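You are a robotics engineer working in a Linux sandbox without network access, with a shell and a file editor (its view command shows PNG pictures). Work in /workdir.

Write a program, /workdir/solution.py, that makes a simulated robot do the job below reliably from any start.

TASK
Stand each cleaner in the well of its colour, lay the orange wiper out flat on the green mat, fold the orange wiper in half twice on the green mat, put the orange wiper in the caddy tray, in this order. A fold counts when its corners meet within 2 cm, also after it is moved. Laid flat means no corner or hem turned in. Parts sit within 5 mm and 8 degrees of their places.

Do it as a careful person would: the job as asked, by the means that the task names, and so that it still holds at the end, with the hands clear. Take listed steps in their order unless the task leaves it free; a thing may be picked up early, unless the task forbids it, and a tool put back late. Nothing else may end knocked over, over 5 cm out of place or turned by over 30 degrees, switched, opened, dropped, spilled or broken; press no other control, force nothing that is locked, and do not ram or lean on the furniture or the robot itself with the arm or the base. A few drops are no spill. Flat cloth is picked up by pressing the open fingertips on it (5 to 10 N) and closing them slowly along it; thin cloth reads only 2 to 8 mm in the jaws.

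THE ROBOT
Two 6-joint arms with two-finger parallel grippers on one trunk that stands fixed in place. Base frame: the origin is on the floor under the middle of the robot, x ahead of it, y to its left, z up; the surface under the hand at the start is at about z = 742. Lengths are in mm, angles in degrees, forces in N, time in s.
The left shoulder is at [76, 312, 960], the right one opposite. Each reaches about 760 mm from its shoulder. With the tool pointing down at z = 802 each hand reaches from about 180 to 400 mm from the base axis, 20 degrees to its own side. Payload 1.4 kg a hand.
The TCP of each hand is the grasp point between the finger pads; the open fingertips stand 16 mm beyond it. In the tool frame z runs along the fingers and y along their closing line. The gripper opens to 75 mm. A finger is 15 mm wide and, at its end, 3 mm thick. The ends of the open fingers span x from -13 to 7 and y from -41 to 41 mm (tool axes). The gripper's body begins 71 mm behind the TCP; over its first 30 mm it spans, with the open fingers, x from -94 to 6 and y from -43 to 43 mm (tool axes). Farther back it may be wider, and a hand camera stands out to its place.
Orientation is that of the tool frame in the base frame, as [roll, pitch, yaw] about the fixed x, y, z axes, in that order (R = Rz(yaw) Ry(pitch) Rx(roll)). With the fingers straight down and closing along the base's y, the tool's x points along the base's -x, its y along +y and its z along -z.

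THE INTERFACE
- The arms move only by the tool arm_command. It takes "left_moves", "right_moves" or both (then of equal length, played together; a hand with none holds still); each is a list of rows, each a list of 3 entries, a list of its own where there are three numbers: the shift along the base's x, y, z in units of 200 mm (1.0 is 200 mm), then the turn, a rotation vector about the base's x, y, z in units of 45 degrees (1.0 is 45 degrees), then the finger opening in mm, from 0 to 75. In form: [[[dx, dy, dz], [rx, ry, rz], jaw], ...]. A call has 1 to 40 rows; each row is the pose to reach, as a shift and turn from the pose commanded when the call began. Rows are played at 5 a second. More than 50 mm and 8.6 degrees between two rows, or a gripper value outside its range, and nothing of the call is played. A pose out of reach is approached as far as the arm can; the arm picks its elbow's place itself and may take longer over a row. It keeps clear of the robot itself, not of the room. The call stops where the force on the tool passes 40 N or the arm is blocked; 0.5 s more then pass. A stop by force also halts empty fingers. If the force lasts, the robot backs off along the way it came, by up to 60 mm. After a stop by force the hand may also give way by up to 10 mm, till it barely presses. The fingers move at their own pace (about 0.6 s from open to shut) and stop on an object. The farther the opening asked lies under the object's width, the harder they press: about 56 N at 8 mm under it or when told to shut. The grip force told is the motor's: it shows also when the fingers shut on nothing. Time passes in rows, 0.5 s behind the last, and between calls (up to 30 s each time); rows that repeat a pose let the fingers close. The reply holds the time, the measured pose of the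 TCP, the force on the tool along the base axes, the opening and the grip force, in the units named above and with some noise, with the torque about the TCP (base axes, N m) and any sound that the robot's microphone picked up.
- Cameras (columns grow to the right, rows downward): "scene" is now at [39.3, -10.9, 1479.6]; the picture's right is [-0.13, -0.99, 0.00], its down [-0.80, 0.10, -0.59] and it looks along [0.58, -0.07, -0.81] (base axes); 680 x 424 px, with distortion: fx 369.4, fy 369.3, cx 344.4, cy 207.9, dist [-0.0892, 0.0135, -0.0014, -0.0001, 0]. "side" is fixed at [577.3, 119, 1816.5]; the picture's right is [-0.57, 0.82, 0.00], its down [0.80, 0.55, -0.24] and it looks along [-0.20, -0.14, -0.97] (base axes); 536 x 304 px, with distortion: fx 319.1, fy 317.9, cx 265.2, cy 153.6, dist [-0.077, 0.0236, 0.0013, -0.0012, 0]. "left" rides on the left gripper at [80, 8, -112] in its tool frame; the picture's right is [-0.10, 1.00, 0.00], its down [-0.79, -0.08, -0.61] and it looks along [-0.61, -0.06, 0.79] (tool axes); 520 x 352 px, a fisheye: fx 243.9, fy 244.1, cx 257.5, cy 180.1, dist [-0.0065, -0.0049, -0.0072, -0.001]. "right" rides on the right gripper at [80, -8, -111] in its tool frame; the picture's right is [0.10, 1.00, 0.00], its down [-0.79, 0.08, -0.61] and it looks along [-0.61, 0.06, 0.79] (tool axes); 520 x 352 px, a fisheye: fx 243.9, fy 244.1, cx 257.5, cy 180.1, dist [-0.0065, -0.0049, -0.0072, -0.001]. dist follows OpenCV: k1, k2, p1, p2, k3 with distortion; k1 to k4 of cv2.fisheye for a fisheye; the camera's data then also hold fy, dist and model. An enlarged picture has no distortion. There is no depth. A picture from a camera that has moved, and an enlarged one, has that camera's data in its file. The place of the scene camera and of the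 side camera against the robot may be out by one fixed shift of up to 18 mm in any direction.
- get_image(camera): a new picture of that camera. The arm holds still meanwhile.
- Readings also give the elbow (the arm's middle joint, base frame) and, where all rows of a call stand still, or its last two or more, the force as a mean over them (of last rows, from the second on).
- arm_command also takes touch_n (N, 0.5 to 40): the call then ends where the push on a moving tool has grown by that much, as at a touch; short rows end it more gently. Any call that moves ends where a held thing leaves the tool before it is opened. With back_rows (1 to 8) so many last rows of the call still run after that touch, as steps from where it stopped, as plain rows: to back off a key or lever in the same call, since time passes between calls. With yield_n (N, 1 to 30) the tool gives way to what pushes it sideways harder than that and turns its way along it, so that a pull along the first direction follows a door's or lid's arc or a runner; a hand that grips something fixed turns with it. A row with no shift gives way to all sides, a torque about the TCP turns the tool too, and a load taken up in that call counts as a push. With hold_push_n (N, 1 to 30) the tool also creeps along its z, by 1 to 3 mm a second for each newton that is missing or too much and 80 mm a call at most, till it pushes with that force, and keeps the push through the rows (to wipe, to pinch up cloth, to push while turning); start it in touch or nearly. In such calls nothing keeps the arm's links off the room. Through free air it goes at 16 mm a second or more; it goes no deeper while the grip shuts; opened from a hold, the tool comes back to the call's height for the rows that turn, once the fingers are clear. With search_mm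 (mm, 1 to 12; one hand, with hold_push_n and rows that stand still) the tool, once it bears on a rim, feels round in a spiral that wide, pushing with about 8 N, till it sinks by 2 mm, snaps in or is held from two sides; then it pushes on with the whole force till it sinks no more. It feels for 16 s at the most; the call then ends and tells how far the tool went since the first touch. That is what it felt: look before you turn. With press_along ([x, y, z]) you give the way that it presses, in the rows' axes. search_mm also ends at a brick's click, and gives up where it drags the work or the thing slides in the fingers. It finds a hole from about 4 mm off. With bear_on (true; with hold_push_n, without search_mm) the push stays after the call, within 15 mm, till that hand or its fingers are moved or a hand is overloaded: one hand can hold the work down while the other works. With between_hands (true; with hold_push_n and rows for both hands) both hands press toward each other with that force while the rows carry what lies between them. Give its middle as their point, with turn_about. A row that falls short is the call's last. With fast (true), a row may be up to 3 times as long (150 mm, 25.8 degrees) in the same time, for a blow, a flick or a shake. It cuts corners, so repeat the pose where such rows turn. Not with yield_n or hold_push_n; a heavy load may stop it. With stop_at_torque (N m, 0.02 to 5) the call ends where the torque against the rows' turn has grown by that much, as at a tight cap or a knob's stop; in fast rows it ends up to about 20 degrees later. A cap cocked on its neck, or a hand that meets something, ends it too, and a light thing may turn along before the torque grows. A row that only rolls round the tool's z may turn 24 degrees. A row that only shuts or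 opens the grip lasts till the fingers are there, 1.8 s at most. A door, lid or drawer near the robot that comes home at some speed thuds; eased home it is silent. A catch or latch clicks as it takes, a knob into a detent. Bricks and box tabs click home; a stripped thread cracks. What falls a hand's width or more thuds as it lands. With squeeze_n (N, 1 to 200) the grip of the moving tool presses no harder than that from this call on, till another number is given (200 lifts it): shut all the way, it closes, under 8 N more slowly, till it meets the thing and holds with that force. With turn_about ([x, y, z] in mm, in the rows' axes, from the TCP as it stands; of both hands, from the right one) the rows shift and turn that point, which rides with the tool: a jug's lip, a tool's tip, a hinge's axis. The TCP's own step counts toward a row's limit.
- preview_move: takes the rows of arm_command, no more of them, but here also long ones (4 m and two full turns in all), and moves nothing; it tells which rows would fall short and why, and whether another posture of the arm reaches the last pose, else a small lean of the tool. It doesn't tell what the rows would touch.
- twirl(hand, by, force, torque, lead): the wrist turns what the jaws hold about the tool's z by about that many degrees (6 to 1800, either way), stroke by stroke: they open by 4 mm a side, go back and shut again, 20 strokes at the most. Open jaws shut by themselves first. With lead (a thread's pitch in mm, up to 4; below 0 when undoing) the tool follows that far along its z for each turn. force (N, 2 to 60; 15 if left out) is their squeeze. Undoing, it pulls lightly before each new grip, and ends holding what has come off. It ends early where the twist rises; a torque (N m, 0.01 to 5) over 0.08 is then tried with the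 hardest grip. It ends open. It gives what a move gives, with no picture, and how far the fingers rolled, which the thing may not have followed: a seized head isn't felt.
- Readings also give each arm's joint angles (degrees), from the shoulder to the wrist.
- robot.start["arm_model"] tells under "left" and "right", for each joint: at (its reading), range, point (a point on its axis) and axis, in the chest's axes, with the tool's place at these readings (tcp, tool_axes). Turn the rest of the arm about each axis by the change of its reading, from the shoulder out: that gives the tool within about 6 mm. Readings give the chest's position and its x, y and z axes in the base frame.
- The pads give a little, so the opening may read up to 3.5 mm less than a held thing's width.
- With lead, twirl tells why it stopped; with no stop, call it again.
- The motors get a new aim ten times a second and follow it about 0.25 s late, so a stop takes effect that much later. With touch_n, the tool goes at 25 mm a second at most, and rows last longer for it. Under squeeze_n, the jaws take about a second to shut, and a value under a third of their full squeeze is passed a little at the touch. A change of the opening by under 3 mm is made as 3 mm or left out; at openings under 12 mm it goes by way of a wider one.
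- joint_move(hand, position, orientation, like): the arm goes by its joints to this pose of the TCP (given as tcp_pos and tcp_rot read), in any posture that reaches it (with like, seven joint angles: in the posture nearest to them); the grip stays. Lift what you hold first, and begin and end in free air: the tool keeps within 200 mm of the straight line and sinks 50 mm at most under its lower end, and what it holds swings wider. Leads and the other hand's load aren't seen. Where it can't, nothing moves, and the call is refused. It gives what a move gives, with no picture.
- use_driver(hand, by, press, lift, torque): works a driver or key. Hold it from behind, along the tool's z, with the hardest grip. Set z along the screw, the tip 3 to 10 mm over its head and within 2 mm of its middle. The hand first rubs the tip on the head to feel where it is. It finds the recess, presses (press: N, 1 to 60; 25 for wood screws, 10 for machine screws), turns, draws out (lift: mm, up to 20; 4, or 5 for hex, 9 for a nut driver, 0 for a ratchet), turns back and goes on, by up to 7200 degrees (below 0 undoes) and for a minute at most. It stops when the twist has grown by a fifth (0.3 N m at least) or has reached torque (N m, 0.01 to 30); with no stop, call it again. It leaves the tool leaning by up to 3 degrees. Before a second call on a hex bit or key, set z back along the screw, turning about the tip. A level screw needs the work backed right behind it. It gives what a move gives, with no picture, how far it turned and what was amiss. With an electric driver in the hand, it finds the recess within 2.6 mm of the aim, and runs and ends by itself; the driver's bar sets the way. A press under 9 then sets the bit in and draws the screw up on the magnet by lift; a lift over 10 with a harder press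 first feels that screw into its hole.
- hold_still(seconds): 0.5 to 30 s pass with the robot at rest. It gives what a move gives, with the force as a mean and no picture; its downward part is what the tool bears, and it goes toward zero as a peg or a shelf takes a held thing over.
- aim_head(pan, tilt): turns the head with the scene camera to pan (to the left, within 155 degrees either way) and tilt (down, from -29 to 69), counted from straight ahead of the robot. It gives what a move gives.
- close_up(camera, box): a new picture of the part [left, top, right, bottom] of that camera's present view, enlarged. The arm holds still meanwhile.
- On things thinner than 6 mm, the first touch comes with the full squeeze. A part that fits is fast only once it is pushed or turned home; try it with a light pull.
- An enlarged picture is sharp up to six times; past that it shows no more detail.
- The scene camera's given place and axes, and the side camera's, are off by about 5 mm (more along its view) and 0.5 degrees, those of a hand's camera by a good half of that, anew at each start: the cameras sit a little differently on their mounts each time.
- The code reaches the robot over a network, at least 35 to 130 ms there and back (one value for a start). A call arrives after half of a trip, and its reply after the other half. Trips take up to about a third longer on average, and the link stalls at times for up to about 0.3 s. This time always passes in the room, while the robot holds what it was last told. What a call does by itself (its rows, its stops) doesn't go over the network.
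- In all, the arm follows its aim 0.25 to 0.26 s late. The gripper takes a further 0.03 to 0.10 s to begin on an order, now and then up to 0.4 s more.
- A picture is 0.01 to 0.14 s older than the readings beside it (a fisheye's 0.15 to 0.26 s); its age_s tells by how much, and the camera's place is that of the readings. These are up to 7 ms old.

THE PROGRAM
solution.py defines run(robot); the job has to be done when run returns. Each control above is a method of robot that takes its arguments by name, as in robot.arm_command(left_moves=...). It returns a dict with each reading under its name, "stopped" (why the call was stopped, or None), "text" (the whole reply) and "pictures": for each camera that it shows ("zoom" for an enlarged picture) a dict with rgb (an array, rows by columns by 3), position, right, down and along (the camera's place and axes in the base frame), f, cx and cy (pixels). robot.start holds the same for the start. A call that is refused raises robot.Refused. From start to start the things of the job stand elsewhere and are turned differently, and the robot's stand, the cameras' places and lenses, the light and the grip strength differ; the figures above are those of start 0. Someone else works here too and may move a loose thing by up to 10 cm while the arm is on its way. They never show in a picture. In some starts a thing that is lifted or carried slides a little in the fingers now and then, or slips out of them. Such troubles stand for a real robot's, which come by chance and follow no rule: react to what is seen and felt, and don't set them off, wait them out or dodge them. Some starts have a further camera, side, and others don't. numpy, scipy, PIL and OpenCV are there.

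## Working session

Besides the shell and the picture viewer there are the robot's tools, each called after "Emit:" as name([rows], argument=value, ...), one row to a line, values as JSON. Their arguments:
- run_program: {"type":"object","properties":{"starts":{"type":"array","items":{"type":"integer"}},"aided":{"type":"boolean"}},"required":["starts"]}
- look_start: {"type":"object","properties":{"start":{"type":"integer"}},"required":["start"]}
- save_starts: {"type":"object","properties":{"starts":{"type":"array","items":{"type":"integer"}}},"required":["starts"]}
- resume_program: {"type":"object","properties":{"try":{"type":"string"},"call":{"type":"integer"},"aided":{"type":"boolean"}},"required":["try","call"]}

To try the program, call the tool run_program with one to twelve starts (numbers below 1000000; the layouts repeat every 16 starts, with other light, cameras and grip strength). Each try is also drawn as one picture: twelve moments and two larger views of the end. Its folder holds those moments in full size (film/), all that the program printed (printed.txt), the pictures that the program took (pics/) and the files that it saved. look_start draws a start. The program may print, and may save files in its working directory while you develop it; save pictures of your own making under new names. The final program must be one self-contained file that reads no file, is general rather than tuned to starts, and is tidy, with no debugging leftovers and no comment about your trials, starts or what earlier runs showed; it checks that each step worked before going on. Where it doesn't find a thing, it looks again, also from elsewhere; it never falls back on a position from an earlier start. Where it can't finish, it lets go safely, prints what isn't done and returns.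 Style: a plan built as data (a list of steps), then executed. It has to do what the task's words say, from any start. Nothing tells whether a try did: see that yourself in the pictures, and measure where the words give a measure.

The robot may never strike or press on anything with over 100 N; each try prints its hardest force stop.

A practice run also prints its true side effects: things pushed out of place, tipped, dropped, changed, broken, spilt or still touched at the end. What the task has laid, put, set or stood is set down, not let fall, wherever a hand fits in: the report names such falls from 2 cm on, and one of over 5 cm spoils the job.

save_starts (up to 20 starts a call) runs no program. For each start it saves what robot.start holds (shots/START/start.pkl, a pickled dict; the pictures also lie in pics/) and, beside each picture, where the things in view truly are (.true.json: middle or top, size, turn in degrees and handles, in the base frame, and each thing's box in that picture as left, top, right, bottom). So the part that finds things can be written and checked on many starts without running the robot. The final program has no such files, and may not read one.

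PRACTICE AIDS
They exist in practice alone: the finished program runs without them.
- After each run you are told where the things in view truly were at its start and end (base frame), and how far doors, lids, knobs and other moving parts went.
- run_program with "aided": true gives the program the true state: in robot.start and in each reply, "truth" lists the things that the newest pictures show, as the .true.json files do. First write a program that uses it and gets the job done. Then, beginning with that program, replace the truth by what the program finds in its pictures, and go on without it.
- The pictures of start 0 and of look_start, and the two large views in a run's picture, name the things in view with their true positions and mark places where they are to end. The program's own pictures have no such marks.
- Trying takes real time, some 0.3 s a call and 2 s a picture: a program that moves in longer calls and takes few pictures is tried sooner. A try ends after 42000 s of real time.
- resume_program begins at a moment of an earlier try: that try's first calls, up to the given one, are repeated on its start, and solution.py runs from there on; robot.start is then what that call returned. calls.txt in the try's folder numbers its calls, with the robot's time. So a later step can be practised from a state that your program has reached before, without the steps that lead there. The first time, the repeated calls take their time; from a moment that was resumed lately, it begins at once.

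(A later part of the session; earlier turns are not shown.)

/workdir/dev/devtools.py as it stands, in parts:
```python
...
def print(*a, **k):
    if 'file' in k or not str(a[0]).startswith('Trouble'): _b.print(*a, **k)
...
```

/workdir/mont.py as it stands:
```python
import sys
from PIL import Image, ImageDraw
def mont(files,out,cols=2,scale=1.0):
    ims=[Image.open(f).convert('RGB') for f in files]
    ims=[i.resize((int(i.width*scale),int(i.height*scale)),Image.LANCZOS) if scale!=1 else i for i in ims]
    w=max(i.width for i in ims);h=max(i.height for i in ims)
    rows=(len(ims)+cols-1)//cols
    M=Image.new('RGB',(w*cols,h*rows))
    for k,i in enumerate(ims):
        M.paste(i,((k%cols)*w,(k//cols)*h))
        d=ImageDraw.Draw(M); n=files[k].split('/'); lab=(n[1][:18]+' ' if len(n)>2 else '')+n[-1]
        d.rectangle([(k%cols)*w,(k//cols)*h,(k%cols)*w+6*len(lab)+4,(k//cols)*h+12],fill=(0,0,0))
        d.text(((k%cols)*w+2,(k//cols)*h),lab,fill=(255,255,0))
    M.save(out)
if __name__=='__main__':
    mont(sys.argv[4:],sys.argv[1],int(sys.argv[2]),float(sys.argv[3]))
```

Emit:
run_program(starts=[268,269,270,271,272,273,274,275,276,277,278,279])

```text
start 268: the program ran to its end; ended at 1518 s after 737 calls; force stops 2, the hardest at 44 N; side effects: none; picture: runs/141_start268/film.png
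truly, at the start (base frame, mm): contact cleaner can middle [498.0, 244.0, 802.0], turned 94.0 degrees; alcohol bottle middle [670.0, 160.0, 790.0], turned -174.0 degrees; swab tube middle [612.0, 35.0, 785.0], turned -156.0 degrees; grease pen middle [600.0, 335.0, 795.0], turned -63.0 degrees; orange wiper middle [363.0, -74.0, 764.0], its own corners [[449.0, -60.0, 753.0], [394.0, -117.0, 743.0], [321.0, -111.0, 773.0], [349.0, 18.0, 743.0]], 22% lying open; green mat top [360.0, -45.0, 742.0], turned 90.0 degrees; caddy tray top [294.0, 280.0, 744.0], turned 90.0 degrees; cleaning caddy middle [325.0, 280.0, 759.0], turned -90.0 degrees; black plug middle [422.0, 457.0, 746.0], turned -90.0 degrees; black lead middle [294.0, 481.0, 743.0]; black plug middle [422.0, 505.0, 746.0], turned -90.0 degrees; blue plug middle [422.0, 559.0, 746.0], turned -90.0 degrees; blue lead middle [294.0, 583.0, 743.0]; blue plug middle [422.0, 607.0, 746.0], turned -90.0 degrees; brown plug middle [422.0, 661.0, 746.0], turned -90.0 degrees
truly, at the end (base frame, mm): contact cleaner can middle [423.0, 347.0, 807.0], turned 13.0 degrees; alcohol bottle middle [424.0, 294.0, 795.0], turned 108.0 degrees; swab tube middle [423.0, 246.0, 790.0], turned 154.0 degrees; grease pen middle [423.0, 207.0, 800.0], turned -73.0 degrees; orange wiper middle [310.0, 284.0, 749.0], its own corners [[388.0, 222.0, 750.0], [385.0, 224.0, 755.0], [386.0, 220.0, 758.0], [386.0, 224.0, 748.0]], 25% lying open; green mat top [360.0, -45.0, 742.0], turned 90.0 degrees; caddy tray top [294.0, 280.0, 744.0], turned 90.0 degrees; blue work t-shirt middle [374.0, -566.0, 786.0], its own corners (two of the hem, then the upper outer ends) [[472.0, -609.0, 742.0], [440.0, -590.0, 741.0], [470.0, -526.0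, 770.0], [470.0, -541.0, 744.0]], the middle of its top edge [315.0, -545.0, 819.0], 12% lying open; black lead middle [294.0, 481.0, 743.0]; blue lead middle [294.0, 583.0, 743.0]; black plug middle [422.0, 505.0, 746.0], turned -90.0 degrees; black plug middle [422.0, 457.0, 746.0], turned -90.0 degrees; blue plug middle [422.0, 559.0, 746.0], turned -90.0 degrees; blue plug middle [422.0, 607.0, 746.0], turned -90.0 degrees; brown lead middle [294.0, 685.0, 743.0]; brown plug middle [422.0, 661.0, 746.0], turned -90.0 degrees
Trouble: the fingers have missed the wiper.
Trouble: the fingers have missed the wiper.
Trouble: the fingers have missed the wiper.
Trouble: a hand has met something: stopped in row 6 (right hand): the force on the tool passed its limit at 44 N (the readings are from after the stop); the commanded pose is now the measured one.
Trouble: the fingers have missed the wiper.
Trouble: a hand has met something: stopped in row 5 (right hand): the force on the tool passed its limit at 40 N (the readings are from after the stop); the commanded pose is now the measured one.

start 269: the program ran to its end; ended at 812 s after 441 calls; force stops 0; side effects: none; picture: runs/141_start269/film.png
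truly, at the start (base frame, mm): contact cleaner can middle [674.0, 68.0, 802.0], turned -38.0 degrees; alcohol bottle middle [613.0, 153.0, 790.0], turned 20.0 degrees; swab tube middle [512.0, 53.0, 785.0], turned 20.0 degrees; grease pen middle [504.0, 214.0, 795.0], turned -81.0 degrees; orange wiper middle [313.0, -187.0, 757.0], its own corners [[402.0, -110.0, 745.0], [382.0, -196.0, 743.0], [289.0, -248.0, 743.0], [199.0, -129.0, 743.0]], 36% lying open; green mat top [360.0, -195.0, 742.0], turned 90.0 degrees; caddy tray top [294.0, 130.0, 744.0], turned 90.0 degrees; blue lead middle [294.0, 433.0, 743.0]; brown lead middle [294.0, 535.0, 743.0]; black lead middle [294.0, 331.0, 743.0]; blue plug middle [422.0, 457.0, 746.0], turned -90.0 degrees; blue plug middle [422.0, 409.0, 746.0], turned -90.0 degrees; brown plug middle [422.0, 511.0, 746.0], turned -90.0 degrees; black plug middle [422.0, 355.0, 746.0], turned -90.0 degrees; brown plug middle [422.0, 559.0, 746.0], turned -90.0 degrees; black plug middle [422.0, 307.0, 746.0], turned -90.0 degrees
truly, at the end (base frame, mm): contact cleaner can middle [424.0, 199.0, 807.0], turned -88.0 degrees; alcohol bottle middle [424.0, 144.0, 795.0], turned -50.0 degrees; swab tube middle [424.0, 96.0, 790.0], turned -42.0 degrees; grease pen middle [423.0, 58.0, 800.0], turned -101.0 degrees; orange wiper middle [312.0, 150.0, 748.0], its own corners [[385.0, 81.0, 751.0], [381.0, 80.0, 755.0], [384.0, 82.0, 758.0], [385.0, 84.0, 745.0]], 25% lying open; green mat top [360.0, -195.0, 742.0], turned 90.0 degrees; caddy tray top [294.0, 130.0, 744.0], turned 90.0 degrees; brown lead middle [294.0, 535.0, 743.0]; blue lead middle [294.0, 433.0, 743.0]; brown plug middle [422.0, 511.0, 746.0], turned -90.0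 degrees; blue plug middle [422.0, 457.0, 746.0], turned -90.0 degrees; brown plug middle [422.0, 559.0, 746.0], turned -90.0 degrees; blue plug middle [422.0, 409.0, 746.0], turned -90.0 degrees; black lead middle [294.0, 331.0, 743.0]; black plug middle [422.0, 355.0, 746.0], turned -90.0 degrees; blue work t-shirt middle [374.0, -716.0, 786.0], its own corners (two of the hem, then the upper outer ends) [[473.0, -759.0, 742.0], [440.0, -740.0, 741.0], [471.0, -676.0, 770.0], [470.0, -691.0, 744.0]], the middle of its top edge [315.0, -695.0, 819.0], 12% lying open

start 270: the program ran to its end; ended at 542 s after 328 calls; force stops 0; side effects: none; picture: runs/141_start270/film.png
truly, at the start (base frame, mm): contact cleaner can middle [682.0, 131.0, 802.0], turned 47.0 degrees; alcohol bottle middle [740.0, 215.0, 790.0], turned 22.0 degrees; swab tube middle [551.0, 196.0, 785.0], turned 41.0 degrees; grease pen middle [540.0, 322.0, 795.0], turned -89.0 degrees; orange wiper middle [376.0, -100.0, 767.0], its own corners [[460.0, -80.0, 743.0], [405.0, -141.0, 743.0], [326.0, -117.0, 778.0], [401.0, -23.0, 752.0]], 18% lying open; green mat top [410.0, -95.0, 742.0], turned 90.0 degrees; caddy tray top [344.0, 230.0, 744.0], turned 90.0 degrees; cleaning caddy middle [375.0, 230.0, 759.0], turned -90.0 degrees; black lead middle [344.0, 431.0, 743.0]; black plug middle [472.0, 407.0, 746.0], turned -90.0 degrees; black plug middle [472.0, 455.0, 746.0], turned -90.0 degrees
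truly, at the end (base frame, mm): contact cleaner can middle [474.0, 296.0, 807.0], turned -12.0 degrees; alcohol bottle middle [472.0, 242.0, 795.0], turned -37.0 degrees; swab tube middle [473.0, 195.0, 790.0], turned -1.0 degrees; grease pen middle [474.0, 156.0, 800.0], turned -109.0 degrees; orange wiper middle [365.0, 224.0, 748.0], its own corners [[431.0, 149.0, 749.0], [438.0, 156.0, 746.0], [439.0, 159.0, 745.0], [429.0, 152.0, 758.0]], 26% lying open; green mat top [410.0, -95.0, 742.0], turned 90.0 degrees; caddy tray top [344.0, 230.0, 744.0], turned 90.0 degrees; black lead middle [344.0, 431.0, 743.0]; blue lead middle [344.0, 533.0, 743.0]; blue work t-shirt middle [424.0, -616.0, 786.0], its own corners (two of the hem, then the upper outer ends) [[522.0, -659.0, 742.0], [490.0, -640.0, 741.0], [520.0, -576.0, 770.0], [520.0, -591.0, 744.0]], the middle of its top edge [365.0, -595.0, 819.0], 12% lying open; brown lead middle [344.0, 635.0, 743.0]; black plug middle [472.0, 455.0, 746.0], turned -90.0 degrees; blue plug middle [472.0, 509.0, 746.0], turned -90.0 degrees; black plug middle [472.0, 407.0, 746.0], turned -90.0 degrees; blue plug middle [472.0, 557.0, 746.0], turned -90.0 degrees; brown plug middle [472.0, 611.0, 746.0], turned -90.0 degrees

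start 271: the program ran to its end; ended at 701 s after 396 calls; force stops 0; side effects: none; picture: runs/141_start271/film.png
truly, at the start (base frame, mm): contact cleaner can middle [671.0, -37.0, 802.0], turned -24.0 degrees; alcohol bottle middle [626.0, 198.0, 790.0], turned -37.0 degrees; swab tube middle [544.0, 136.0, 785.0], turned -111.0 degrees; grease pen middle [565.0, 223.0, 795.0], turned -104.0 degrees; orange wiper middle [406.0, -109.0, 761.0], its own corners [[489.0, -46.0, 745.0], [456.0, -137.0, 743.0], [335.0, -127.0, 743.0], [428.0, -26.0, 774.0]], 23% lying open; green mat top [410.0, -145.0, 742.0], turned 90.0 degrees; caddy tray top [344.0, 180.0, 744.0], turned 90.0 degrees; blue lead middle [344.0, 483.0, 743.0]; black lead middle [344.0, 381.0, 743.0]; brown lead middle [344.0, 585.0, 743.0]; blue plug middle [472.0, 459.0, 746.0], turned -90.0 degrees; blue plug middle [472.0, 507.0, 746.0], turned -90.0 degrees; black plug middle [472.0, 405.0, 746.0], turned -90.0 degrees; brown plug middle [472.0, 561.0, 746.0], turned -90.0 degrees; black plug middle [472.0, 357.0, 746.0], turned -90.0 degrees; brown plug middle [472.0, 609.0, 746.0], turned -90.0 degrees
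truly, at the end (base frame, mm): contact cleaner can middle [474.0, 248.0, 807.0], turned -60.0 degrees; alcohol bottle middle [474.0, 195.0, 795.0], turned -108.0 degrees; swab tube middle [474.0, 147.0, 790.0], turned 178.0 degrees; grease pen middle [474.0, 107.0, 800.0], turned -124.0 degrees; orange wiper middle [361.0, 183.0, 749.0], its own corners [[434.0, 118.0, 756.0], [433.0, 116.0, 745.0], [416.0, 96.0, 747.0], [435.0, 126.0, 745.0]], 25% lying open; green mat top [410.0, -145.0, 742.0], turned 90.0 degrees; caddy tray top [344.0, 180.0, 744.0], turned 90.0 degrees; blue lead middle [344.0, 483.0, 743.0]; brown lead middle [344.0, 585.0, 743.0]; black lead middle [344.0, 381.0, 743.0]; blue plug middle [472.0, 507.0, 746.0], turned -90.0 degrees; blue plug middle [472.0, 459.0, 746.0], turned -90.0 degrees; blue work t-shirt middle [424.0, -666.0, 786.0], its own corners (two of the hem, then the upper outer ends) [[522.0, -709.0, 742.0], [490.0, -690.0, 741.0], [520.0, -626.0, 770.0], [520.0, -641.0, 744.0]], the middle of its top edge [365.0, -645.0, 819.0], 12% lying open; brown plug middle [472.0, 561.0, 746.0], turned -90.0 degrees; black plug middle [472.0, 405.0, 746.0], turned -90.0 degrees; brown plug middle [472.0, 609.0, 746.0], turned -90.0 degrees

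start 272: the program ran to its end; ended at 788 s after 412 calls; force stops 0; side effects: none; picture: runs/141_start272/film.png
truly, at the start (base frame, mm): contact cleaner can middle [615.0, 213.0, 802.0], turned 18.0 degrees; alcohol bottle middle [652.0, 84.0, 790.0], turned 108.0 degrees; swab tube middle [548.0, 140.0, 785.0], turned -62.0 degrees; grease pen middle [538.0, 192.0, 795.0], turned -80.0 degrees; orange wiper middle [439.0, -210.0, 762.0], its own corners [[526.0, -153.0, 743.0], [497.0, -240.0, 743.0], [386.0, -220.0, 743.0], [422.0, -129.0, 752.0]], 26% lying open; green mat top [410.0, -145.0, 742.0], turned 90.0 degrees; caddy tray top [344.0, 180.0, 744.0], turned 90.0 degrees; blue lead middle [344.0, 483.0, 743.0]; black lead middle [344.0, 381.0, 743.0]; brown lead middle [344.0, 585.0, 743.0]; blue plug middle [472.0, 459.0, 746.0], turned -90.0 degrees; blue plug middle [472.0, 507.0, 746.0], turned -90.0 degrees; black plug middle [472.0, 405.0, 746.0], turned -90.0 degrees; brown plug middle [472.0, 561.0, 746.0], turned -90.0 degrees; black plug middle [472.0, 357.0, 746.0], turned -90.0 degrees; brown plug middle [472.0, 609.0, 746.0], turned -90.0 degrees
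truly, at the end (base frame, mm): contact cleaner can middle [474.0, 246.0, 807.0], turned -42.0 degrees; alcohol bottle middle [475.0, 193.0, 795.0], turned 70.0 degrees; swab tube middle [476.0, 147.0, 790.0], turned -133.0 degrees; grease pen middle [476.0, 106.0, 800.0], turned -48.0 degrees; orange wiper middle [357.0, 174.0, 748.0], its own corners [[421.0, 97.0, 754.0], [425.0, 102.0, 753.0], [428.0, 103.0, 745.0], [420.0, 101.0, 755.0]], 26% lying open; green mat top [410.0, -145.0, 742.0], turned 90.0 degrees; caddy tray top [346.0, 178.0, 744.0], turned 91.0 degrees; blue lead middle [344.0, 483.0, 743.0]; black lead middle [344.0, 381.0, 743.0]; brown lead middle [344.0, 585.0, 743.0]; blue plug middle [472.0, 459.0, 746.0], turned -90.0 degrees; blue plug middle [472.0, 507.0, 746.0], turned -90.0 degrees; blue work t-shirt middle [424.0, -666.0, 786.0], its own corners (two of the hem, then the upper outer ends) [[522.0, -709.0, 742.0], [490.0, -690.0, 741.0], [520.0, -626.0, 770.0], [520.0, -641.0, 744.0]], the middle of its top edge [365.0, -645.0, 819.0], 12% lying open; black plug middle [472.0, 405.0, 746.0], turned -90.0 degrees; brown plug middle [472.0, 561.0, 746.0], turned -90.0 degrees; black plug middle [472.0, 357.0, 746.0], turned -90.0 degrees

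start 273: the program ran to its end; ended at 1840 s after 833 calls; force stops 0; side effects: none; picture: runs/141_start273/film.png
truly, at the start (base frame, mm): contact cleaner can middle [619.0, -45.0, 802.0], turned 47.0 degrees; alcohol bottle middle [634.0, 82.0, 790.0], turned 151.0 degrees; swab tube middle [627.0, -135.0, 785.0], turned 178.0 degrees; grease pen middle [486.0, 128.0, 795.0], turned -60.0 degrees; orange wiper middle [339.0, -208.0, 759.0], its own corners [[448.0, -200.0, 746.0], [380.0, -253.0, 743.0], [254.0, -195.0, 745.0], [343.0, -118.0, 757.0]], 27% lying open; green mat top [360.0, -245.0, 742.0], turned 90.0 degrees; caddy tray top [294.0, 80.0, 744.0], turned 90.0 degrees; blue lead middle [294.0, 383.0, 743.0]; brown lead middle [294.0, 485.0, 743.0]; blue plug middle [422.0, 407.0, 746.0], turned -90.0 degrees; brown plug middle [422.0, 461.0, 746.0], turned -90.0 degrees; black lead middle [294.0, 281.0, 743.0]; blue plug middle [422.0, 359.0, 746.0], turned -90.0 degrees; brown plug middle [422.0, 509.0, 746.0], turned -90.0 degrees; black plug middle [422.0, 305.0, 746.0], turned -90.0 degrees; black plug middle [422.0, 257.0, 746.0], turned -90.0 degrees
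truly, at the end (base frame, mm): contact cleaner can middle [430.0, 145.0, 807.0], turned 8.0 degrees; alcohol bottle middle [429.0, 90.0, 795.0], turned 161.0 degrees; swab tube middle [428.0, 44.0, 790.0], turned -113.0 degrees; grease pen middle [426.0, 4.0, 800.0], turned -160.0 degrees; orange wiper middle [314.0, 83.0, 748.0], its own corners [[384.0, 13.0, 745.0], [370.0, 9.0, 758.0], [381.0, 6.0, 754.0], [383.0, 12.0, 746.0]], 26% lying open; green mat top [360.0, -245.0, 742.0], turned 90.0 degrees; caddy tray top [299.0, 80.0, 744.0], turned 89.0 degrees; brown lead middle [294.0, 485.0, 743.0]; blue lead middle [294.0, 383.0, 743.0]; brown plug middle [422.0, 509.0, 746.0], turned -90.0 degrees; brown plug middle [422.0, 461.0, 746.0], turned -90.0 degrees; blue plug middle [422.0, 407.0, 746.0], turned -90.0 degrees; blue plug middle [422.0, 359.0, 746.0], turned -90.0 degrees; black lead middle [294.0, 281.0, 743.0]; black plug middle [422.0, 305.0, 746.0], turned -90.0 degrees; black plug middle [422.0, 257.0, 746.0], turned -90.0 degrees
Trouble: a move ended early: stopped in row 6 (right hand): the held thing left the tool; the commanded pose is now the measured one.
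Trouble: the right hand's camera does not show a whole, smooth edge.
Trouble: the left hand's camera does not show a whole, smooth edge.
Trouble: the right hand's camera does not show a whole, smooth edge.
Trouble: the left hand's camera does not show a whole, smooth edge.

start 274: the program ran to its end; ended at 596 s after 343 calls; force stops 0; side effects: none; picture: runs/141_start274/film.png
truly, at the start (base frame, mm): contact cleaner can middle [621.0, 71.0, 802.0], turned 49.0 degrees; alcohol bottle middle [662.0, -186.0, 790.0], turned -121.0 degrees; swab tube middle [610.0, -21.0, 785.0], turned -82.0 degrees; grease pen middle [540.0, 108.0, 795.0], turned -113.0 degrees; orange wiper middle [430.0, -224.0, 759.0], its own corners [[546.0, -219.0, 745.0], [480.0, -278.0, 743.0], [341.0, -205.0, 744.0], [394.0, -110.0, 752.0]], 30% lying open; green mat top [410.0, -245.0, 742.0], turned 90.0 degrees; caddy tray top [344.0, 80.0, 744.0], turned 90.0 degrees; blue lead middle [344.0, 383.0, 743.0]; brown lead middle [344.0, 485.0, 743.0]; black lead middle [344.0, 281.0, 743.0]; blue plug middle [472.0, 407.0, 746.0], turned -90.0 degrees; brown plug middle [472.0, 461.0, 746.0], turned -90.0 degrees; blue plug middle [472.0, 359.0, 746.0], turned -90.0 degrees; brown plug middle [472.0, 509.0, 746.0], turned -90.0 degrees; black plug middle [472.0, 305.0, 746.0], turned -90.0 degrees; black plug middle [472.0, 257.0, 746.0], turned -90.0 degrees
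truly, at the end (base frame, mm): contact cleaner can middle [474.0, 147.0, 807.0], turned 11.0 degrees; alcohol bottle middle [474.0, 94.0, 795.0], turned -91.0 degrees; swab tube middle [474.0, 47.0, 790.0], turned -32.0 degrees; grease pen middle [473.0, 8.0, 800.0], turned -44.0 degrees; orange wiper middle [349.0, 66.0, 748.0], its own corners [[416.0, -11.0, 752.0], [412.0, -8.0, 745.0], [414.0, -8.0, 746.0], [415.0, -10.0, 748.0]], 26% lying open; green mat top [410.0, -245.0, 742.0], turned 90.0 degrees; caddy tray top [344.0, 80.0, 744.0], turned 90.0 degrees; brown lead middle [344.0, 485.0, 743.0]; blue lead middle [344.0, 383.0, 743.0]; brown plug middle [472.0, 509.0, 746.0], turned -90.0 degrees; brown plug middle [472.0, 461.0, 746.0], turned -90.0 degrees; blue plug middle [472.0, 407.0, 746.0], turned -90.0 degrees; black lead middle [344.0, 281.0, 743.0]; blue plug middle [472.0, 359.0, 746.0], turned -90.0 degrees; black plug middle [472.0, 305.0, 746.0], turned -90.0 degrees; blue work t-shirt middle [424.0, -766.0, 786.0], its own corners (two of the hem, then the upper outer ends) [[522.0, -809.0, 742.0], [490.0, -790.0, 741.0], [520.0, -726.0, 770.0], [520.0, -741.0, 744.0]], the middle of its top edge [365.0, -745.0, 819.0], 12% lying open

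start 275: the program ran to its end; ended at 522 s after 312 calls; force stops 0; side effects: none; picture: runs/141_start275/film.png
truly, at the start (base frame, mm): contact cleaner can middle [503.0, 42.0, 802.0], turned 78.0 degrees; alcohol bottle middle [603.0, 73.0, 790.0], turned 135.0 degrees; swab tube middle [517.0, 159.0, 785.0], turned -176.0 degrees; grease pen middle [502.0, 112.0, 795.0], turned -76.0 degrees; orange wiper middle [415.0, -214.0, 759.0], its own corners [[509.0, -150.0, 743.0], [477.0, -241.0, 743.0], [357.0, -245.0, 743.0], [383.0, -133.0, 766.0]], 29% lying open; green mat top [360.0, -195.0, 742.0], turned 90.0 degrees; caddy tray top [294.0, 130.0, 744.0], turned 90.0 degrees; blue lead middle [294.0, 433.0, 743.0]; brown lead middle [294.0, 535.0, 743.0]; black lead middle [294.0, 331.0, 743.0]; blue plug middle [422.0, 457.0, 746.0], turned -90.0 degrees; blue plug middle [422.0, 409.0, 746.0], turned -90.0 degrees; brown plug middle [422.0, 511.0, 746.0], turned -90.0 degrees; black plug middle [422.0, 355.0, 746.0], turned -90.0 degrees; brown plug middle [422.0, 559.0, 746.0], turned -90.0 degrees; black plug middle [422.0, 307.0, 746.0], turned -90.0 degrees
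truly, at the end (base frame, mm): contact cleaner can middle [423.0, 197.0, 807.0], turned 18.0 degrees; alcohol bottle middle [424.0, 144.0, 795.0], turned 73.0 degrees; swab tube middle [424.0, 97.0, 790.0], turned -96.0 degrees; grease pen middle [424.0, 56.0, 800.0], turned -16.0 degrees; orange wiper middle [311.0, 120.0, 748.0], its own corners [[380.0, 50.0, 745.0], [380.0, 48.0, 752.0], [383.0, 47.0, 747.0], [377.0, 51.0, 746.0]], 26% lying open; green mat top [360.0, -195.0, 742.0], turned 90.0 degrees; caddy tray top [294.0, 130.0, 744.0], turned 90.0 degrees; brown lead middle [294.0, 535.0, 743.0]; blue lead middle [294.0, 433.0, 743.0]; brown plug middle [422.0, 511.0, 746.0], turned -90.0 degrees; blue plug middle [422.0, 457.0, 746.0], turned -90.0 degrees; brown plug middle [422.0, 559.0, 746.0], turned -90.0 degrees; blue plug middle [422.0, 409.0, 746.0], turned -90.0 degrees; black lead middle [294.0, 331.0, 743.0]; black plug middle [422.0, 355.0, 746.0], turned -90.0 degrees; blue work t-shirt middle [374.0, -716.0, 786.0], its own corners (two of the hem, then the upper outer ends) [[472.0, -759.0, 742.0], [440.0, -740.0, 741.0], [470.0, -676.0, 770.0], [470.0, -691.0, 744.0]], the middle of its top edge [315.0, -695.0, 819.0], 12% lying open

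start 276: the program ran to its end; ended at 1288 s after 623 calls; force stops 0; side effects: none; picture: runs/141_start276/film.png
truly, at the start (base frame, mm): contact cleaner can middle [597.0, 49.0, 802.0], turned 171.0 degrees; alcohol bottle middle [563.0, 124.0, 790.0], turned -55.0 degrees; swab tube middle [652.0, 206.0, 785.0], turned 133.0 degrees; grease pen middle [546.0, 229.0, 795.0], turned -71.0 degrees; orange wiper middle [374.0, -259.0, 764.0], its own corners [[440.0, -171.0, 743.0], [433.0, -275.0, 743.0], [349.0, -303.0, 743.0], [384.0, -199.0, 774.0]], 25% lying open; green mat top [360.0, -195.0, 742.0], turned 90.0 degrees; caddy tray top [294.0, 130.0, 744.0], turned 90.0 degrees; blue lead middle [294.0, 433.0, 743.0]; brown lead middle [294.0, 535.0, 743.0]; black lead middle [294.0, 331.0, 743.0]; blue plug middle [422.0, 457.0, 746.0], turned -90.0 degrees; blue plug middle [422.0, 409.0, 746.0], turned -90.0 degrees; brown plug middle [422.0, 511.0, 746.0], turned -90.0 degrees; black plug middle [422.0, 355.0, 746.0], turned -90.0 degrees; brown plug middle [422.0, 559.0, 746.0], turned -90.0 degrees; black plug middle [422.0, 307.0, 746.0], turned -90.0 degrees
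truly, at the end (base frame, mm): contact cleaner can middle [424.0, 197.0, 807.0], turned 132.0 degrees; alcohol bottle middle [423.0, 144.0, 795.0], turned -85.0 degrees; swab tube middle [424.0, 97.0, 790.0], turned 64.0 degrees; grease pen middle [424.0, 57.0, 800.0], turned -90.0 degrees; orange wiper middle [313.0, 148.0, 748.0], its own corners [[383.0, 82.0, 762.0], [381.0, 80.0, 745.0], [381.0, 78.0, 748.0], [384.0, 80.0, 752.0]], 25% lying open; green mat top [360.0, -195.0, 742.0], turned 90.0 degrees; caddy tray top [294.0, 130.0, 744.0], turned 90.0 degrees; brown lead middle [294.0, 535.0, 743.0]; blue lead middle [294.0, 433.0, 743.0]; brown plug middle [422.0, 511.0, 746.0], turned -90.0 degrees; blue plug middle [422.0, 457.0, 746.0], turned -90.0 degrees; brown plug middle [422.0, 559.0, 746.0], turned -90.0 degrees; blue plug middle [422.0, 409.0, 746.0], turned -90.0 degrees; black lead middle [294.0, 331.0, 743.0]; black plug middle [422.0, 355.0, 746.0], turned -90.0 degrees; blue work t-shirt middle [374.0, -716.0, 786.0], its own corners (two of the hem, then the upper outer ends) [[472.0, -759.0, 742.0], [440.0, -740.0, 741.0], [470.0, -676.0, 770.0], [470.0, -691.0, 744.0]], the middle of its top edge [315.0, -695.0, 819.0], 12% lying open
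Trouble: the fingers have missed the wiper.

start 277: the program ran to its end; ended at 1427 s after 709 calls; force stops 0; side effects: none; picture: runs/141_start277/film.png
truly, at the start (base frame, mm): contact cleaner can middle [640.0, 18.0, 802.0], turned 154.0 degrees; alcohol bottle middle [683.0, 240.0, 790.0], turned -113.0 degrees; swab tube middle [545.0, 165.0, 785.0], turned 22.0 degrees; grease pen middle [657.0, 171.0, 795.0], turned -68.0 degrees; orange wiper middle [361.0, -152.0, 758.0], its own corners [[442.0, -71.0, 743.0], [426.0, -159.0, 743.0], [303.0, -197.0, 743.0], [318.0, -79.0, 757.0]], 27% lying open; green mat top [410.0, -145.0, 742.0], turned 90.0 degrees; caddy tray top [344.0, 180.0, 744.0], turned 90.0 degrees; blue lead middle [344.0, 483.0, 743.0]; black lead middle [344.0, 381.0, 743.0]; brown lead middle [344.0, 585.0, 743.0]; blue plug middle [472.0, 459.0, 746.0], turned -90.0 degrees; blue plug middle [472.0, 507.0, 746.0], turned -90.0 degrees; black plug middle [472.0, 405.0, 746.0], turned -90.0 degrees; brown plug middle [472.0, 561.0, 746.0], turned -90.0 degrees; black plug middle [472.0, 357.0, 746.0], turned -90.0 degrees; brown plug middle [472.0, 609.0, 746.0], turned -90.0 degrees
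truly, at the end (base frame, mm): contact cleaner can middle [474.0, 248.0, 807.0], turned 86.0 degrees; alcohol bottle middle [474.0, 194.0, 795.0], turned 178.0 degrees; swab tube middle [474.0, 147.0, 790.0], turned 22.0 degrees; grease pen middle [474.0, 107.0, 800.0], turned -79.0 degrees; orange wiper middle [353.0, 182.0, 749.0], its own corners [[417.0, 104.0, 746.0], [418.0, 112.0, 747.0], [418.0, 113.0, 745.0], [417.0, 109.0, 751.0]], 25% lying open; green mat top [410.0, -145.0, 742.0], turned 90.0 degrees; caddy tray top [344.0, 180.0, 744.0], turned 90.0 degrees; blue lead middle [344.0, 483.0, 743.0]; brown lead middle [344.0, 585.0, 743.0]; black lead middle [344.0, 381.0, 743.0]; blue plug middle [472.0, 507.0, 746.0], turned -90.0 degrees; blue plug middle [472.0, 459.0, 746.0], turned -90.0 degrees; blue work t-shirt middle [424.0, -666.0, 786.0], its own corners (two of the hem, then the upper outer ends) [[523.0, -709.0, 742.0], [490.0, -690.0, 741.0], [521.0, -626.0, 770.0], [520.0, -640.0, 744.0]], the middle of its top edge [365.0, -645.0, 819.0], 12% lying open; brown plug middle [472.0, 561.0, 746.0], turned -90.0 degrees; black plug middle [472.0, 405.0, 746.0], turned -90.0 degrees; brown plug middle [472.0, 609.0, 746.0], turned -90.0 degrees
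Trouble: the fingers have missed the wiper.

start 278: the program ran to its end; ended at 453 s after 277 calls; force stops 0; side effects: none; picture: runs/141_start278/film.png
truly, at the start (base frame, mm): contact cleaner can middle [587.0, 210.0, 802.0], turned 2.0 degrees; alcohol bottle middle [613.0, 108.0, 790.0], turned 24.0 degrees; swab tube middle [500.0, 161.0, 785.0], turned -124.0 degrees; grease pen middle [533.0, 257.0, 795.0], turned -84.0 degrees; orange wiper middle [363.0, -131.0, 758.0], its own corners [[467.0, -79.0, 747.0], [429.0, -154.0, 743.0], [305.0, -154.0, 743.0], [248.0, -85.0, 743.0]], 30% lying open; green mat top [360.0, -145.0, 742.0], turned 90.0 degrees; caddy tray top [294.0, 180.0, 744.0], turned 90.0 degrees; blue lead middle [294.0, 483.0, 743.0]; black lead middle [294.0, 381.0, 743.0]; brown lead middle [294.0, 585.0, 743.0]; blue plug middle [422.0, 459.0, 746.0], turned -90.0 degrees; blue plug middle [422.0, 507.0, 746.0], turned -90.0 degrees; black plug middle [422.0, 405.0, 746.0], turned -90.0 degrees; brown plug middle [422.0, 561.0, 746.0], turned -90.0 degrees; black plug middle [422.0, 357.0, 746.0], turned -90.0 degrees; brown plug middle [422.0, 609.0, 746.0], turned -90.0 degrees
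truly, at the end (base frame, mm): contact cleaner can middle [423.0, 248.0, 807.0], turned -68.0 degrees; alcohol bottle middle [424.0, 195.0, 795.0], turned -16.0 degrees; swab tube middle [423.0, 147.0, 790.0], turned -14.0 degrees; grease pen middle [424.0, 107.0, 800.0], turned -74.0 degrees; orange wiper middle [310.0, 170.0, 748.0], its own corners [[377.0, 98.0, 747.0], [376.0, 99.0, 745.0], [379.0, 99.0, 751.0], [378.0, 97.0, 749.0]], 26% lying open; green mat top [360.0, -145.0, 742.0], turned 90.0 degrees; caddy tray top [294.0, 180.0, 744.0], turned 90.0 degrees; blue lead middle [294.0, 483.0, 743.0]; brown lead middle [294.0, 585.0, 743.0]; black lead middle [294.0, 381.0, 743.0]; blue plug middle [422.0, 507.0, 746.0], turned -90.0 degrees; blue plug middle [422.0, 459.0, 746.0], turned -90.0 degrees; blue work t-shirt middle [374.0, -666.0, 786.0], its own corners (two of the hem, then the upper outer ends) [[472.0, -709.0, 742.0], [440.0, -690.0, 741.0], [470.0, -626.0, 770.0], [470.0, -641.0, 744.0]], the middle of its top edge [315.0, -645.0, 819.0], 12% lying open; brown plug middle [422.0, 561.0, 746.0], turned -90.0 degrees; black plug middle [422.0, 405.0, 746.0], turned -90.0 degrees; brown plug middle [422.0, 609.0, 746.0], turned -90.0 degrees

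start 279: the program ran to its end; ended at 3405 s after 1556 calls; force stops 0; side effects: none; picture: runs/141_start279/film.png
truly, at the start (base frame, mm): contact cleaner can middle [645.0, 67.0, 802.0], turned -102.0 degrees; alcohol bottle middle [666.0, 193.0, 790.0], turned 33.0 degrees; swab tube middle [633.0, 260.0, 785.0], turned -95.0 degrees; grease pen middle [547.0, 226.0, 795.0], turned -104.0 degrees; orange wiper middle [417.0, -176.0, 760.0], its own corners [[520.0, -158.0, 743.0], [464.0, -223.0, 743.0], [378.0, -210.0, 743.0], [403.0, -65.0, 752.0]], 25% lying open; green mat top [410.0, -145.0, 742.0], turned 90.0 degrees; caddy tray top [344.0, 180.0, 744.0], turned 90.0 degrees; blue lead middle [344.0, 483.0, 743.0]; black lead middle [344.0, 381.0, 743.0]; brown lead middle [344.0, 585.0, 743.0]; blue plug middle [472.0, 459.0, 746.0], turned -90.0 degrees; blue plug middle [472.0, 507.0, 746.0], turned -90.0 degrees; black plug middle [472.0, 405.0, 746.0], turned -90.0 degrees; brown plug middle [472.0, 561.0, 746.0], turned -90.0 degrees; black plug middle [472.0, 357.0, 746.0], turned -90.0 degrees; brown plug middle [472.0, 609.0, 746.0], turned -90.0 degrees
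truly, at the end (base frame, mm): contact cleaner can middle [474.0, 248.0, 807.0], turned -141.0 degrees; alcohol bottle middle [474.0, 193.0, 795.0], turned -36.0 degrees; swab tube middle [474.0, 146.0, 790.0], turned -165.0 degrees; grease pen middle [474.0, 107.0, 800.0], turned -114.0 degrees; orange wiper middle [487.0, -152.0, 754.0], its own corners [[413.0, -179.0, 762.0], [507.0, -190.0, 762.0], [396.0, -90.0, 743.0], [478.0, -4.0, 743.0]], 31% lying open; green mat top [410.0, -145.0, 742.0], turned 90.0 degrees; caddy tray top [344.0, 180.0, 744.0], turned 90.0 degrees; blue lead middle [344.0, 483.0, 743.0]; brown lead middle [344.0, 585.0, 743.0]; black lead middle [344.0, 381.0, 743.0]; blue plug middle [472.0, 507.0, 746.0], turned -90.0 degrees; blue plug middle [472.0, 459.0, 746.0], turned -90.0 degrees; blue work t-shirt middle [424.0, -666.0, 786.0], its own corners (two of the hem, then the upper outer ends) [[522.0, -709.0, 742.0], [490.0, -690.0, 741.0], [520.0, -626.0, 770.0], [520.0, -641.0, 744.0]], the middle of its top edge [365.0, -645.0, 819.0], 12% lying open; brown plug middle [472.0, 561.0, 746.0], turned -90.0 degrees; black plug middle [472.0, 405.0, 746.0], turned -90.0 degrees; brown plug middle [472.0, 609.0, 746.0], turned -90.0 degrees
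Trouble: the fingers have missed the wiper.
Trouble: a move ended early: stopped in row 8 (right hand): the held thing left the tool; the commanded pose is now the measured one.
Trouble: the fingers have missed the wiper.
Trouble: the fingers have missed the wiper.
Trouble: the fingers have missed the wiper.
Trouble: the fingers have missed the wiper.
Trouble: the fingers have missed the wiper.
Trouble: the fingers have missed the wiper.
Trouble: the fingers have missed the wiper.
Trouble: the fingers have missed the wiper.
Not done: lay the wiper out flat on the mat.
Not done: fold the wiper in half.
Not done: fold the wiper in half again.
Not done: put the wiper in the tray.
Not done: press the wiper's corners together.
```

```bash
cd /workdir; python - <<'P'
import numpy as np
C={268:[[388,222,750],[385,224,755],[386,220,758],[386,224,748]],
269:[[385,81,751],[381,80,755],[384,82,758],[385,84,745]],
270:[[431,149,749],[438,156,746],[439,159,745],[429,152,758]],
271:[[434,118,756],[433,116,745],[416,96,747],[435,126,745]],
272:[[421,97,754],[425,102,753],[428,103,745],[420,101,755]],
273:[[384,13,745],[370,9,758],[381,6,754],[383,12,746]],
274:[[416,-11,752],[412,-8,745],[414,-8,746],[415,-10,748]],
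275:[[380,50,745],[380,48,752],[383,47,747],[377,51,746]],
276:[[383,82,762],[381,80,745],[381,78,748],[384,80,752]],
277:[[417,104,746],[418,112,747],[418,113,745],[417,109,751]],
278:[[377,98,747],[376,99,745],[379,99,751],[378,97,749]]}
for k,c in C.items():
    c=np.array(c,float); print(k,round(np.linalg.norm(c[:,None]-c[None],axis=-1).max(),1))
P
ls runs/141_start271 runs/141_start271/film; ls runs/141_start271/pics | tail -40; cat dev/sq.py; cat dev/off.py
```

```text
268 10.8
269 13.2
270 17.8
271 35.6
272 13.0
273 19.5
274 8.6
275 7.3
276 17.2
277 9.1
278 6.7
runs/141_start271:
calls.txt
film
film.png
pics
printed.txt
solution.py

runs/141_start271/film:
00_0s.png
01_30s.png
02_55s.png
03_90s.png
04_115s.png
05_165s.png
06_210s.png
07_292s.png
08_369s.png
09_514s.png
10_604s.png
11_701s.png
258_zoom.json
258_zoom.png
285_zoom.json
285_zoom.png
310_zoom.json
310_zoom.png
334_zoom.json
334_zoom.png
359_zoom.json
359_zoom.png
360_zoom.json
360_zoom.png
361_zoom.json
361_zoom.png
368_left.json
368_left.png
369_right.json
369_right.png
377_zoom.json
377_zoom.png
378_zoom.json
378_zoom.png
381_zoom.json
381_zoom.png
387_zoom.json
387_zoom.png
399_zoom.json
399_zoom.png
400_zoom.json
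400_zoom.png
401_zoom.json
401_zoom.png
427_right.json
427_right.png
434_zoom.json
434_zoom.png
435_zoom.json
435_zoom.png
446_zoom.json
446_zoom.png
exec(open('/workdir/dev/off.py').read())
k=int(sys.argv[1]); a,b=map(int,sys.argv[2:4]); rig,bench,w=world(k); last=-9; ims=[]; N=int(sys.argv[4]) if len(sys.argv)>4 else 190
P=[f for f in pics(k) if 'zoom' in f]; import collections
key=lambda f:round(json.load(open(f[:-4]+'.json'))['f']); f0=collections.Counter(map(key,P[-25:])).most_common(1)[0][0]
for f in P:
    n=int(os.path.basename(f).split('_')[0])
    if abs(key(f)-f0)>3: continue
    gap,last=n-last,n
    if gap<3: continue
    ims.append((n,f))
out=[]
for n,f in ims[a:b]:
    p=rig.placed('scene',load(f)); s=Outline(p); c=s.quad(0); cuts=length(s.nearest(c)-c)
    g=np.linspace(185,-185,N); im=np.uint8(sample(p.rgb.astype(np.float32),p.pixels(at_height(np.stack(np.meshgrid(g,g,indexing='ij'),-1)+s.middle,745))))
    cv2.putText(im,f'{n} {s.share:.3f}',(N//4,N//2),0,.45,(0,0,0),1); cv2.putText(im,' '.join(f'{v:.0f}' for v in cuts),(N//4,N//2+18),0,.45,(0,0,0),1); out.append(im)
m=1900//N; out+=[out[0]*0]*(-len(out)%m); print(len(ims))
Image.fromarray(np.vstack([np.hstack(out[i:i+m]) for i in range(0,len(out),m)])).save('/workdir/v/m.png')
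# offline helpers on clean runs (state.pkl from rebuild.py)
import sys, glob, json, pickle, os
from PIL import Image
sys.path.insert(0,'/workdir/dev')
from fake import Fake
exec(''.join(l for f in sorted(glob.glob('/workdir/src/*.py')) for l in open(f) if not l.rstrip().endswith('#dev')))
exec(open('/workdir/dev/setup.py').read())
np.set_printoptions(precision=1, suppress=True, linewidth=200)
def load(f): return dict(json.load(open(f[:-4] + '.json')), rgb=np.array(Image.open(f).convert('RGB')))
def folder(k): return [d for d in sorted(glob.glob(f'/workdir/runs/*_start{k}')) if os.path.exists(d+'/state.pkl')][0]
def pics(k): return sorted(glob.glob(folder(k)+'/pics/*.png'), key=lambda f: int(os.path.basename(f).split('_')[0]))
def world(k):
    rig=Rig(Fake(k)); bench=Bench(rig); s=pickle.load(open(folder(k)+'/state.pkl','rb'))
    for h in HANDS: rig.arms[h].errors=s['errors'][h]
    rig.scene_error=Pose(*s['scene']); bench.mat,bench.mat_yaw=s['mat'],s['yaw']; furnish(bench)
    return rig,bench,Folder(bench)
def stages(k):
    P=pics(k); i=max(i for i,f in enumerate(P[:-1]) if f.endswith('left.png') and P[i+1].endswith('right.png'))
    return dict(zip('flat left right half half2 swung unpressed quarter survey quarter2 trail tray tray2 end'.split(),P[i-1:]))
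```

Emit:
save_starts(starts=[268,269,270,271,272,273,274,275,276,277,278,279])

```text
shots/268: start.pkl, pics/000_scene.true.json, pics/000_right.true.json, pics/000_left.true.json, pics/000_side.true.json
shots/269: start.pkl, pics/000_scene.true.json, pics/000_right.true.json, pics/000_left.true.json, pics/000_side.true.json
shots/270: start.pkl, pics/000_scene.true.json, pics/000_right.true.json, pics/000_left.true.json, pics/000_side.true.json
shots/271: start.pkl, pics/000_scene.true.json, pics/000_right.true.json, pics/000_left.true.json, pics/000_side.true.json
shots/272: start.pkl, pics/000_scene.true.json, pics/000_right.true.json, pics/000_left.true.json, pics/000_side.true.json
shots/273: start.pkl, pics/000_scene.true.json, pics/000_right.true.json, pics/000_left.true.json, pics/000_side.true.json
shots/274: start.pkl, pics/000_scene.true.json, pics/000_right.true.json, pics/000_left.true.json, pics/000_side.true.json
shots/275: start.pkl, pics/000_scene.true.json, pics/000_right.true.json, pics/000_left.true.json, pics/000_side.true.json
shots/276: start.pkl, pics/000_scene.true.json, pics/000_right.true.json, pics/000_left.true.json, pics/000_side.true.json
shots/277: start.pkl, pics/000_scene.true.json, pics/000_right.true.json, pics/000_left.true.json, pics/000_side.true.json
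shots/278: start.pkl, pics/000_scene.true.json, pics/000_right.true.json, pics/000_left.true.json, pics/000_side.true.json
shots/279: start.pkl, pics/000_scene.true.json, pics/000_right.true.json, pics/000_left.true.json, pics/000_side.true.json
```

View /workdir/runs/141_start271/film.png

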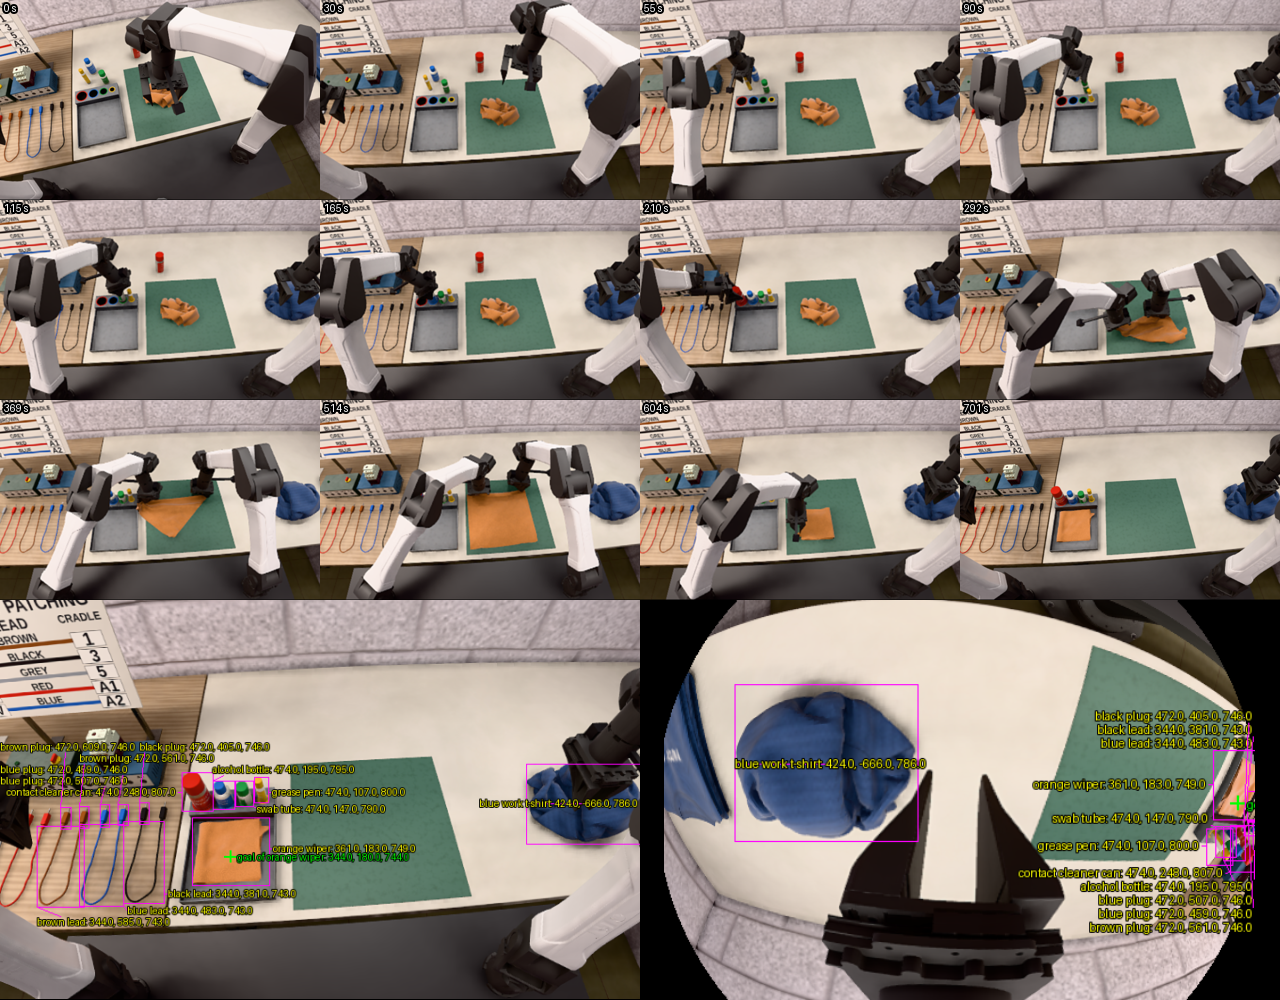

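```bash
cd /workdir; for k in 268 269 270 271 272 273 274 275 276 277 278 279; do (timeout 300 python dev/rebuild.py 141 $k >/dev/null 2>&1 &) ; done; sleep 45; ls runs/141_*/state.pkl | wc -l; P=runs/141_start271/pics; python mont.py v/m.png 4 0.65 $P/361_zoom.png $P/377_zoom.png $P/381_zoom.png $P/387_zoom.png $P/399_zoom.png $P/427_right.png $P/435_zoom.png $P/446_zoom.png; nproc
```

```text
2
2
```

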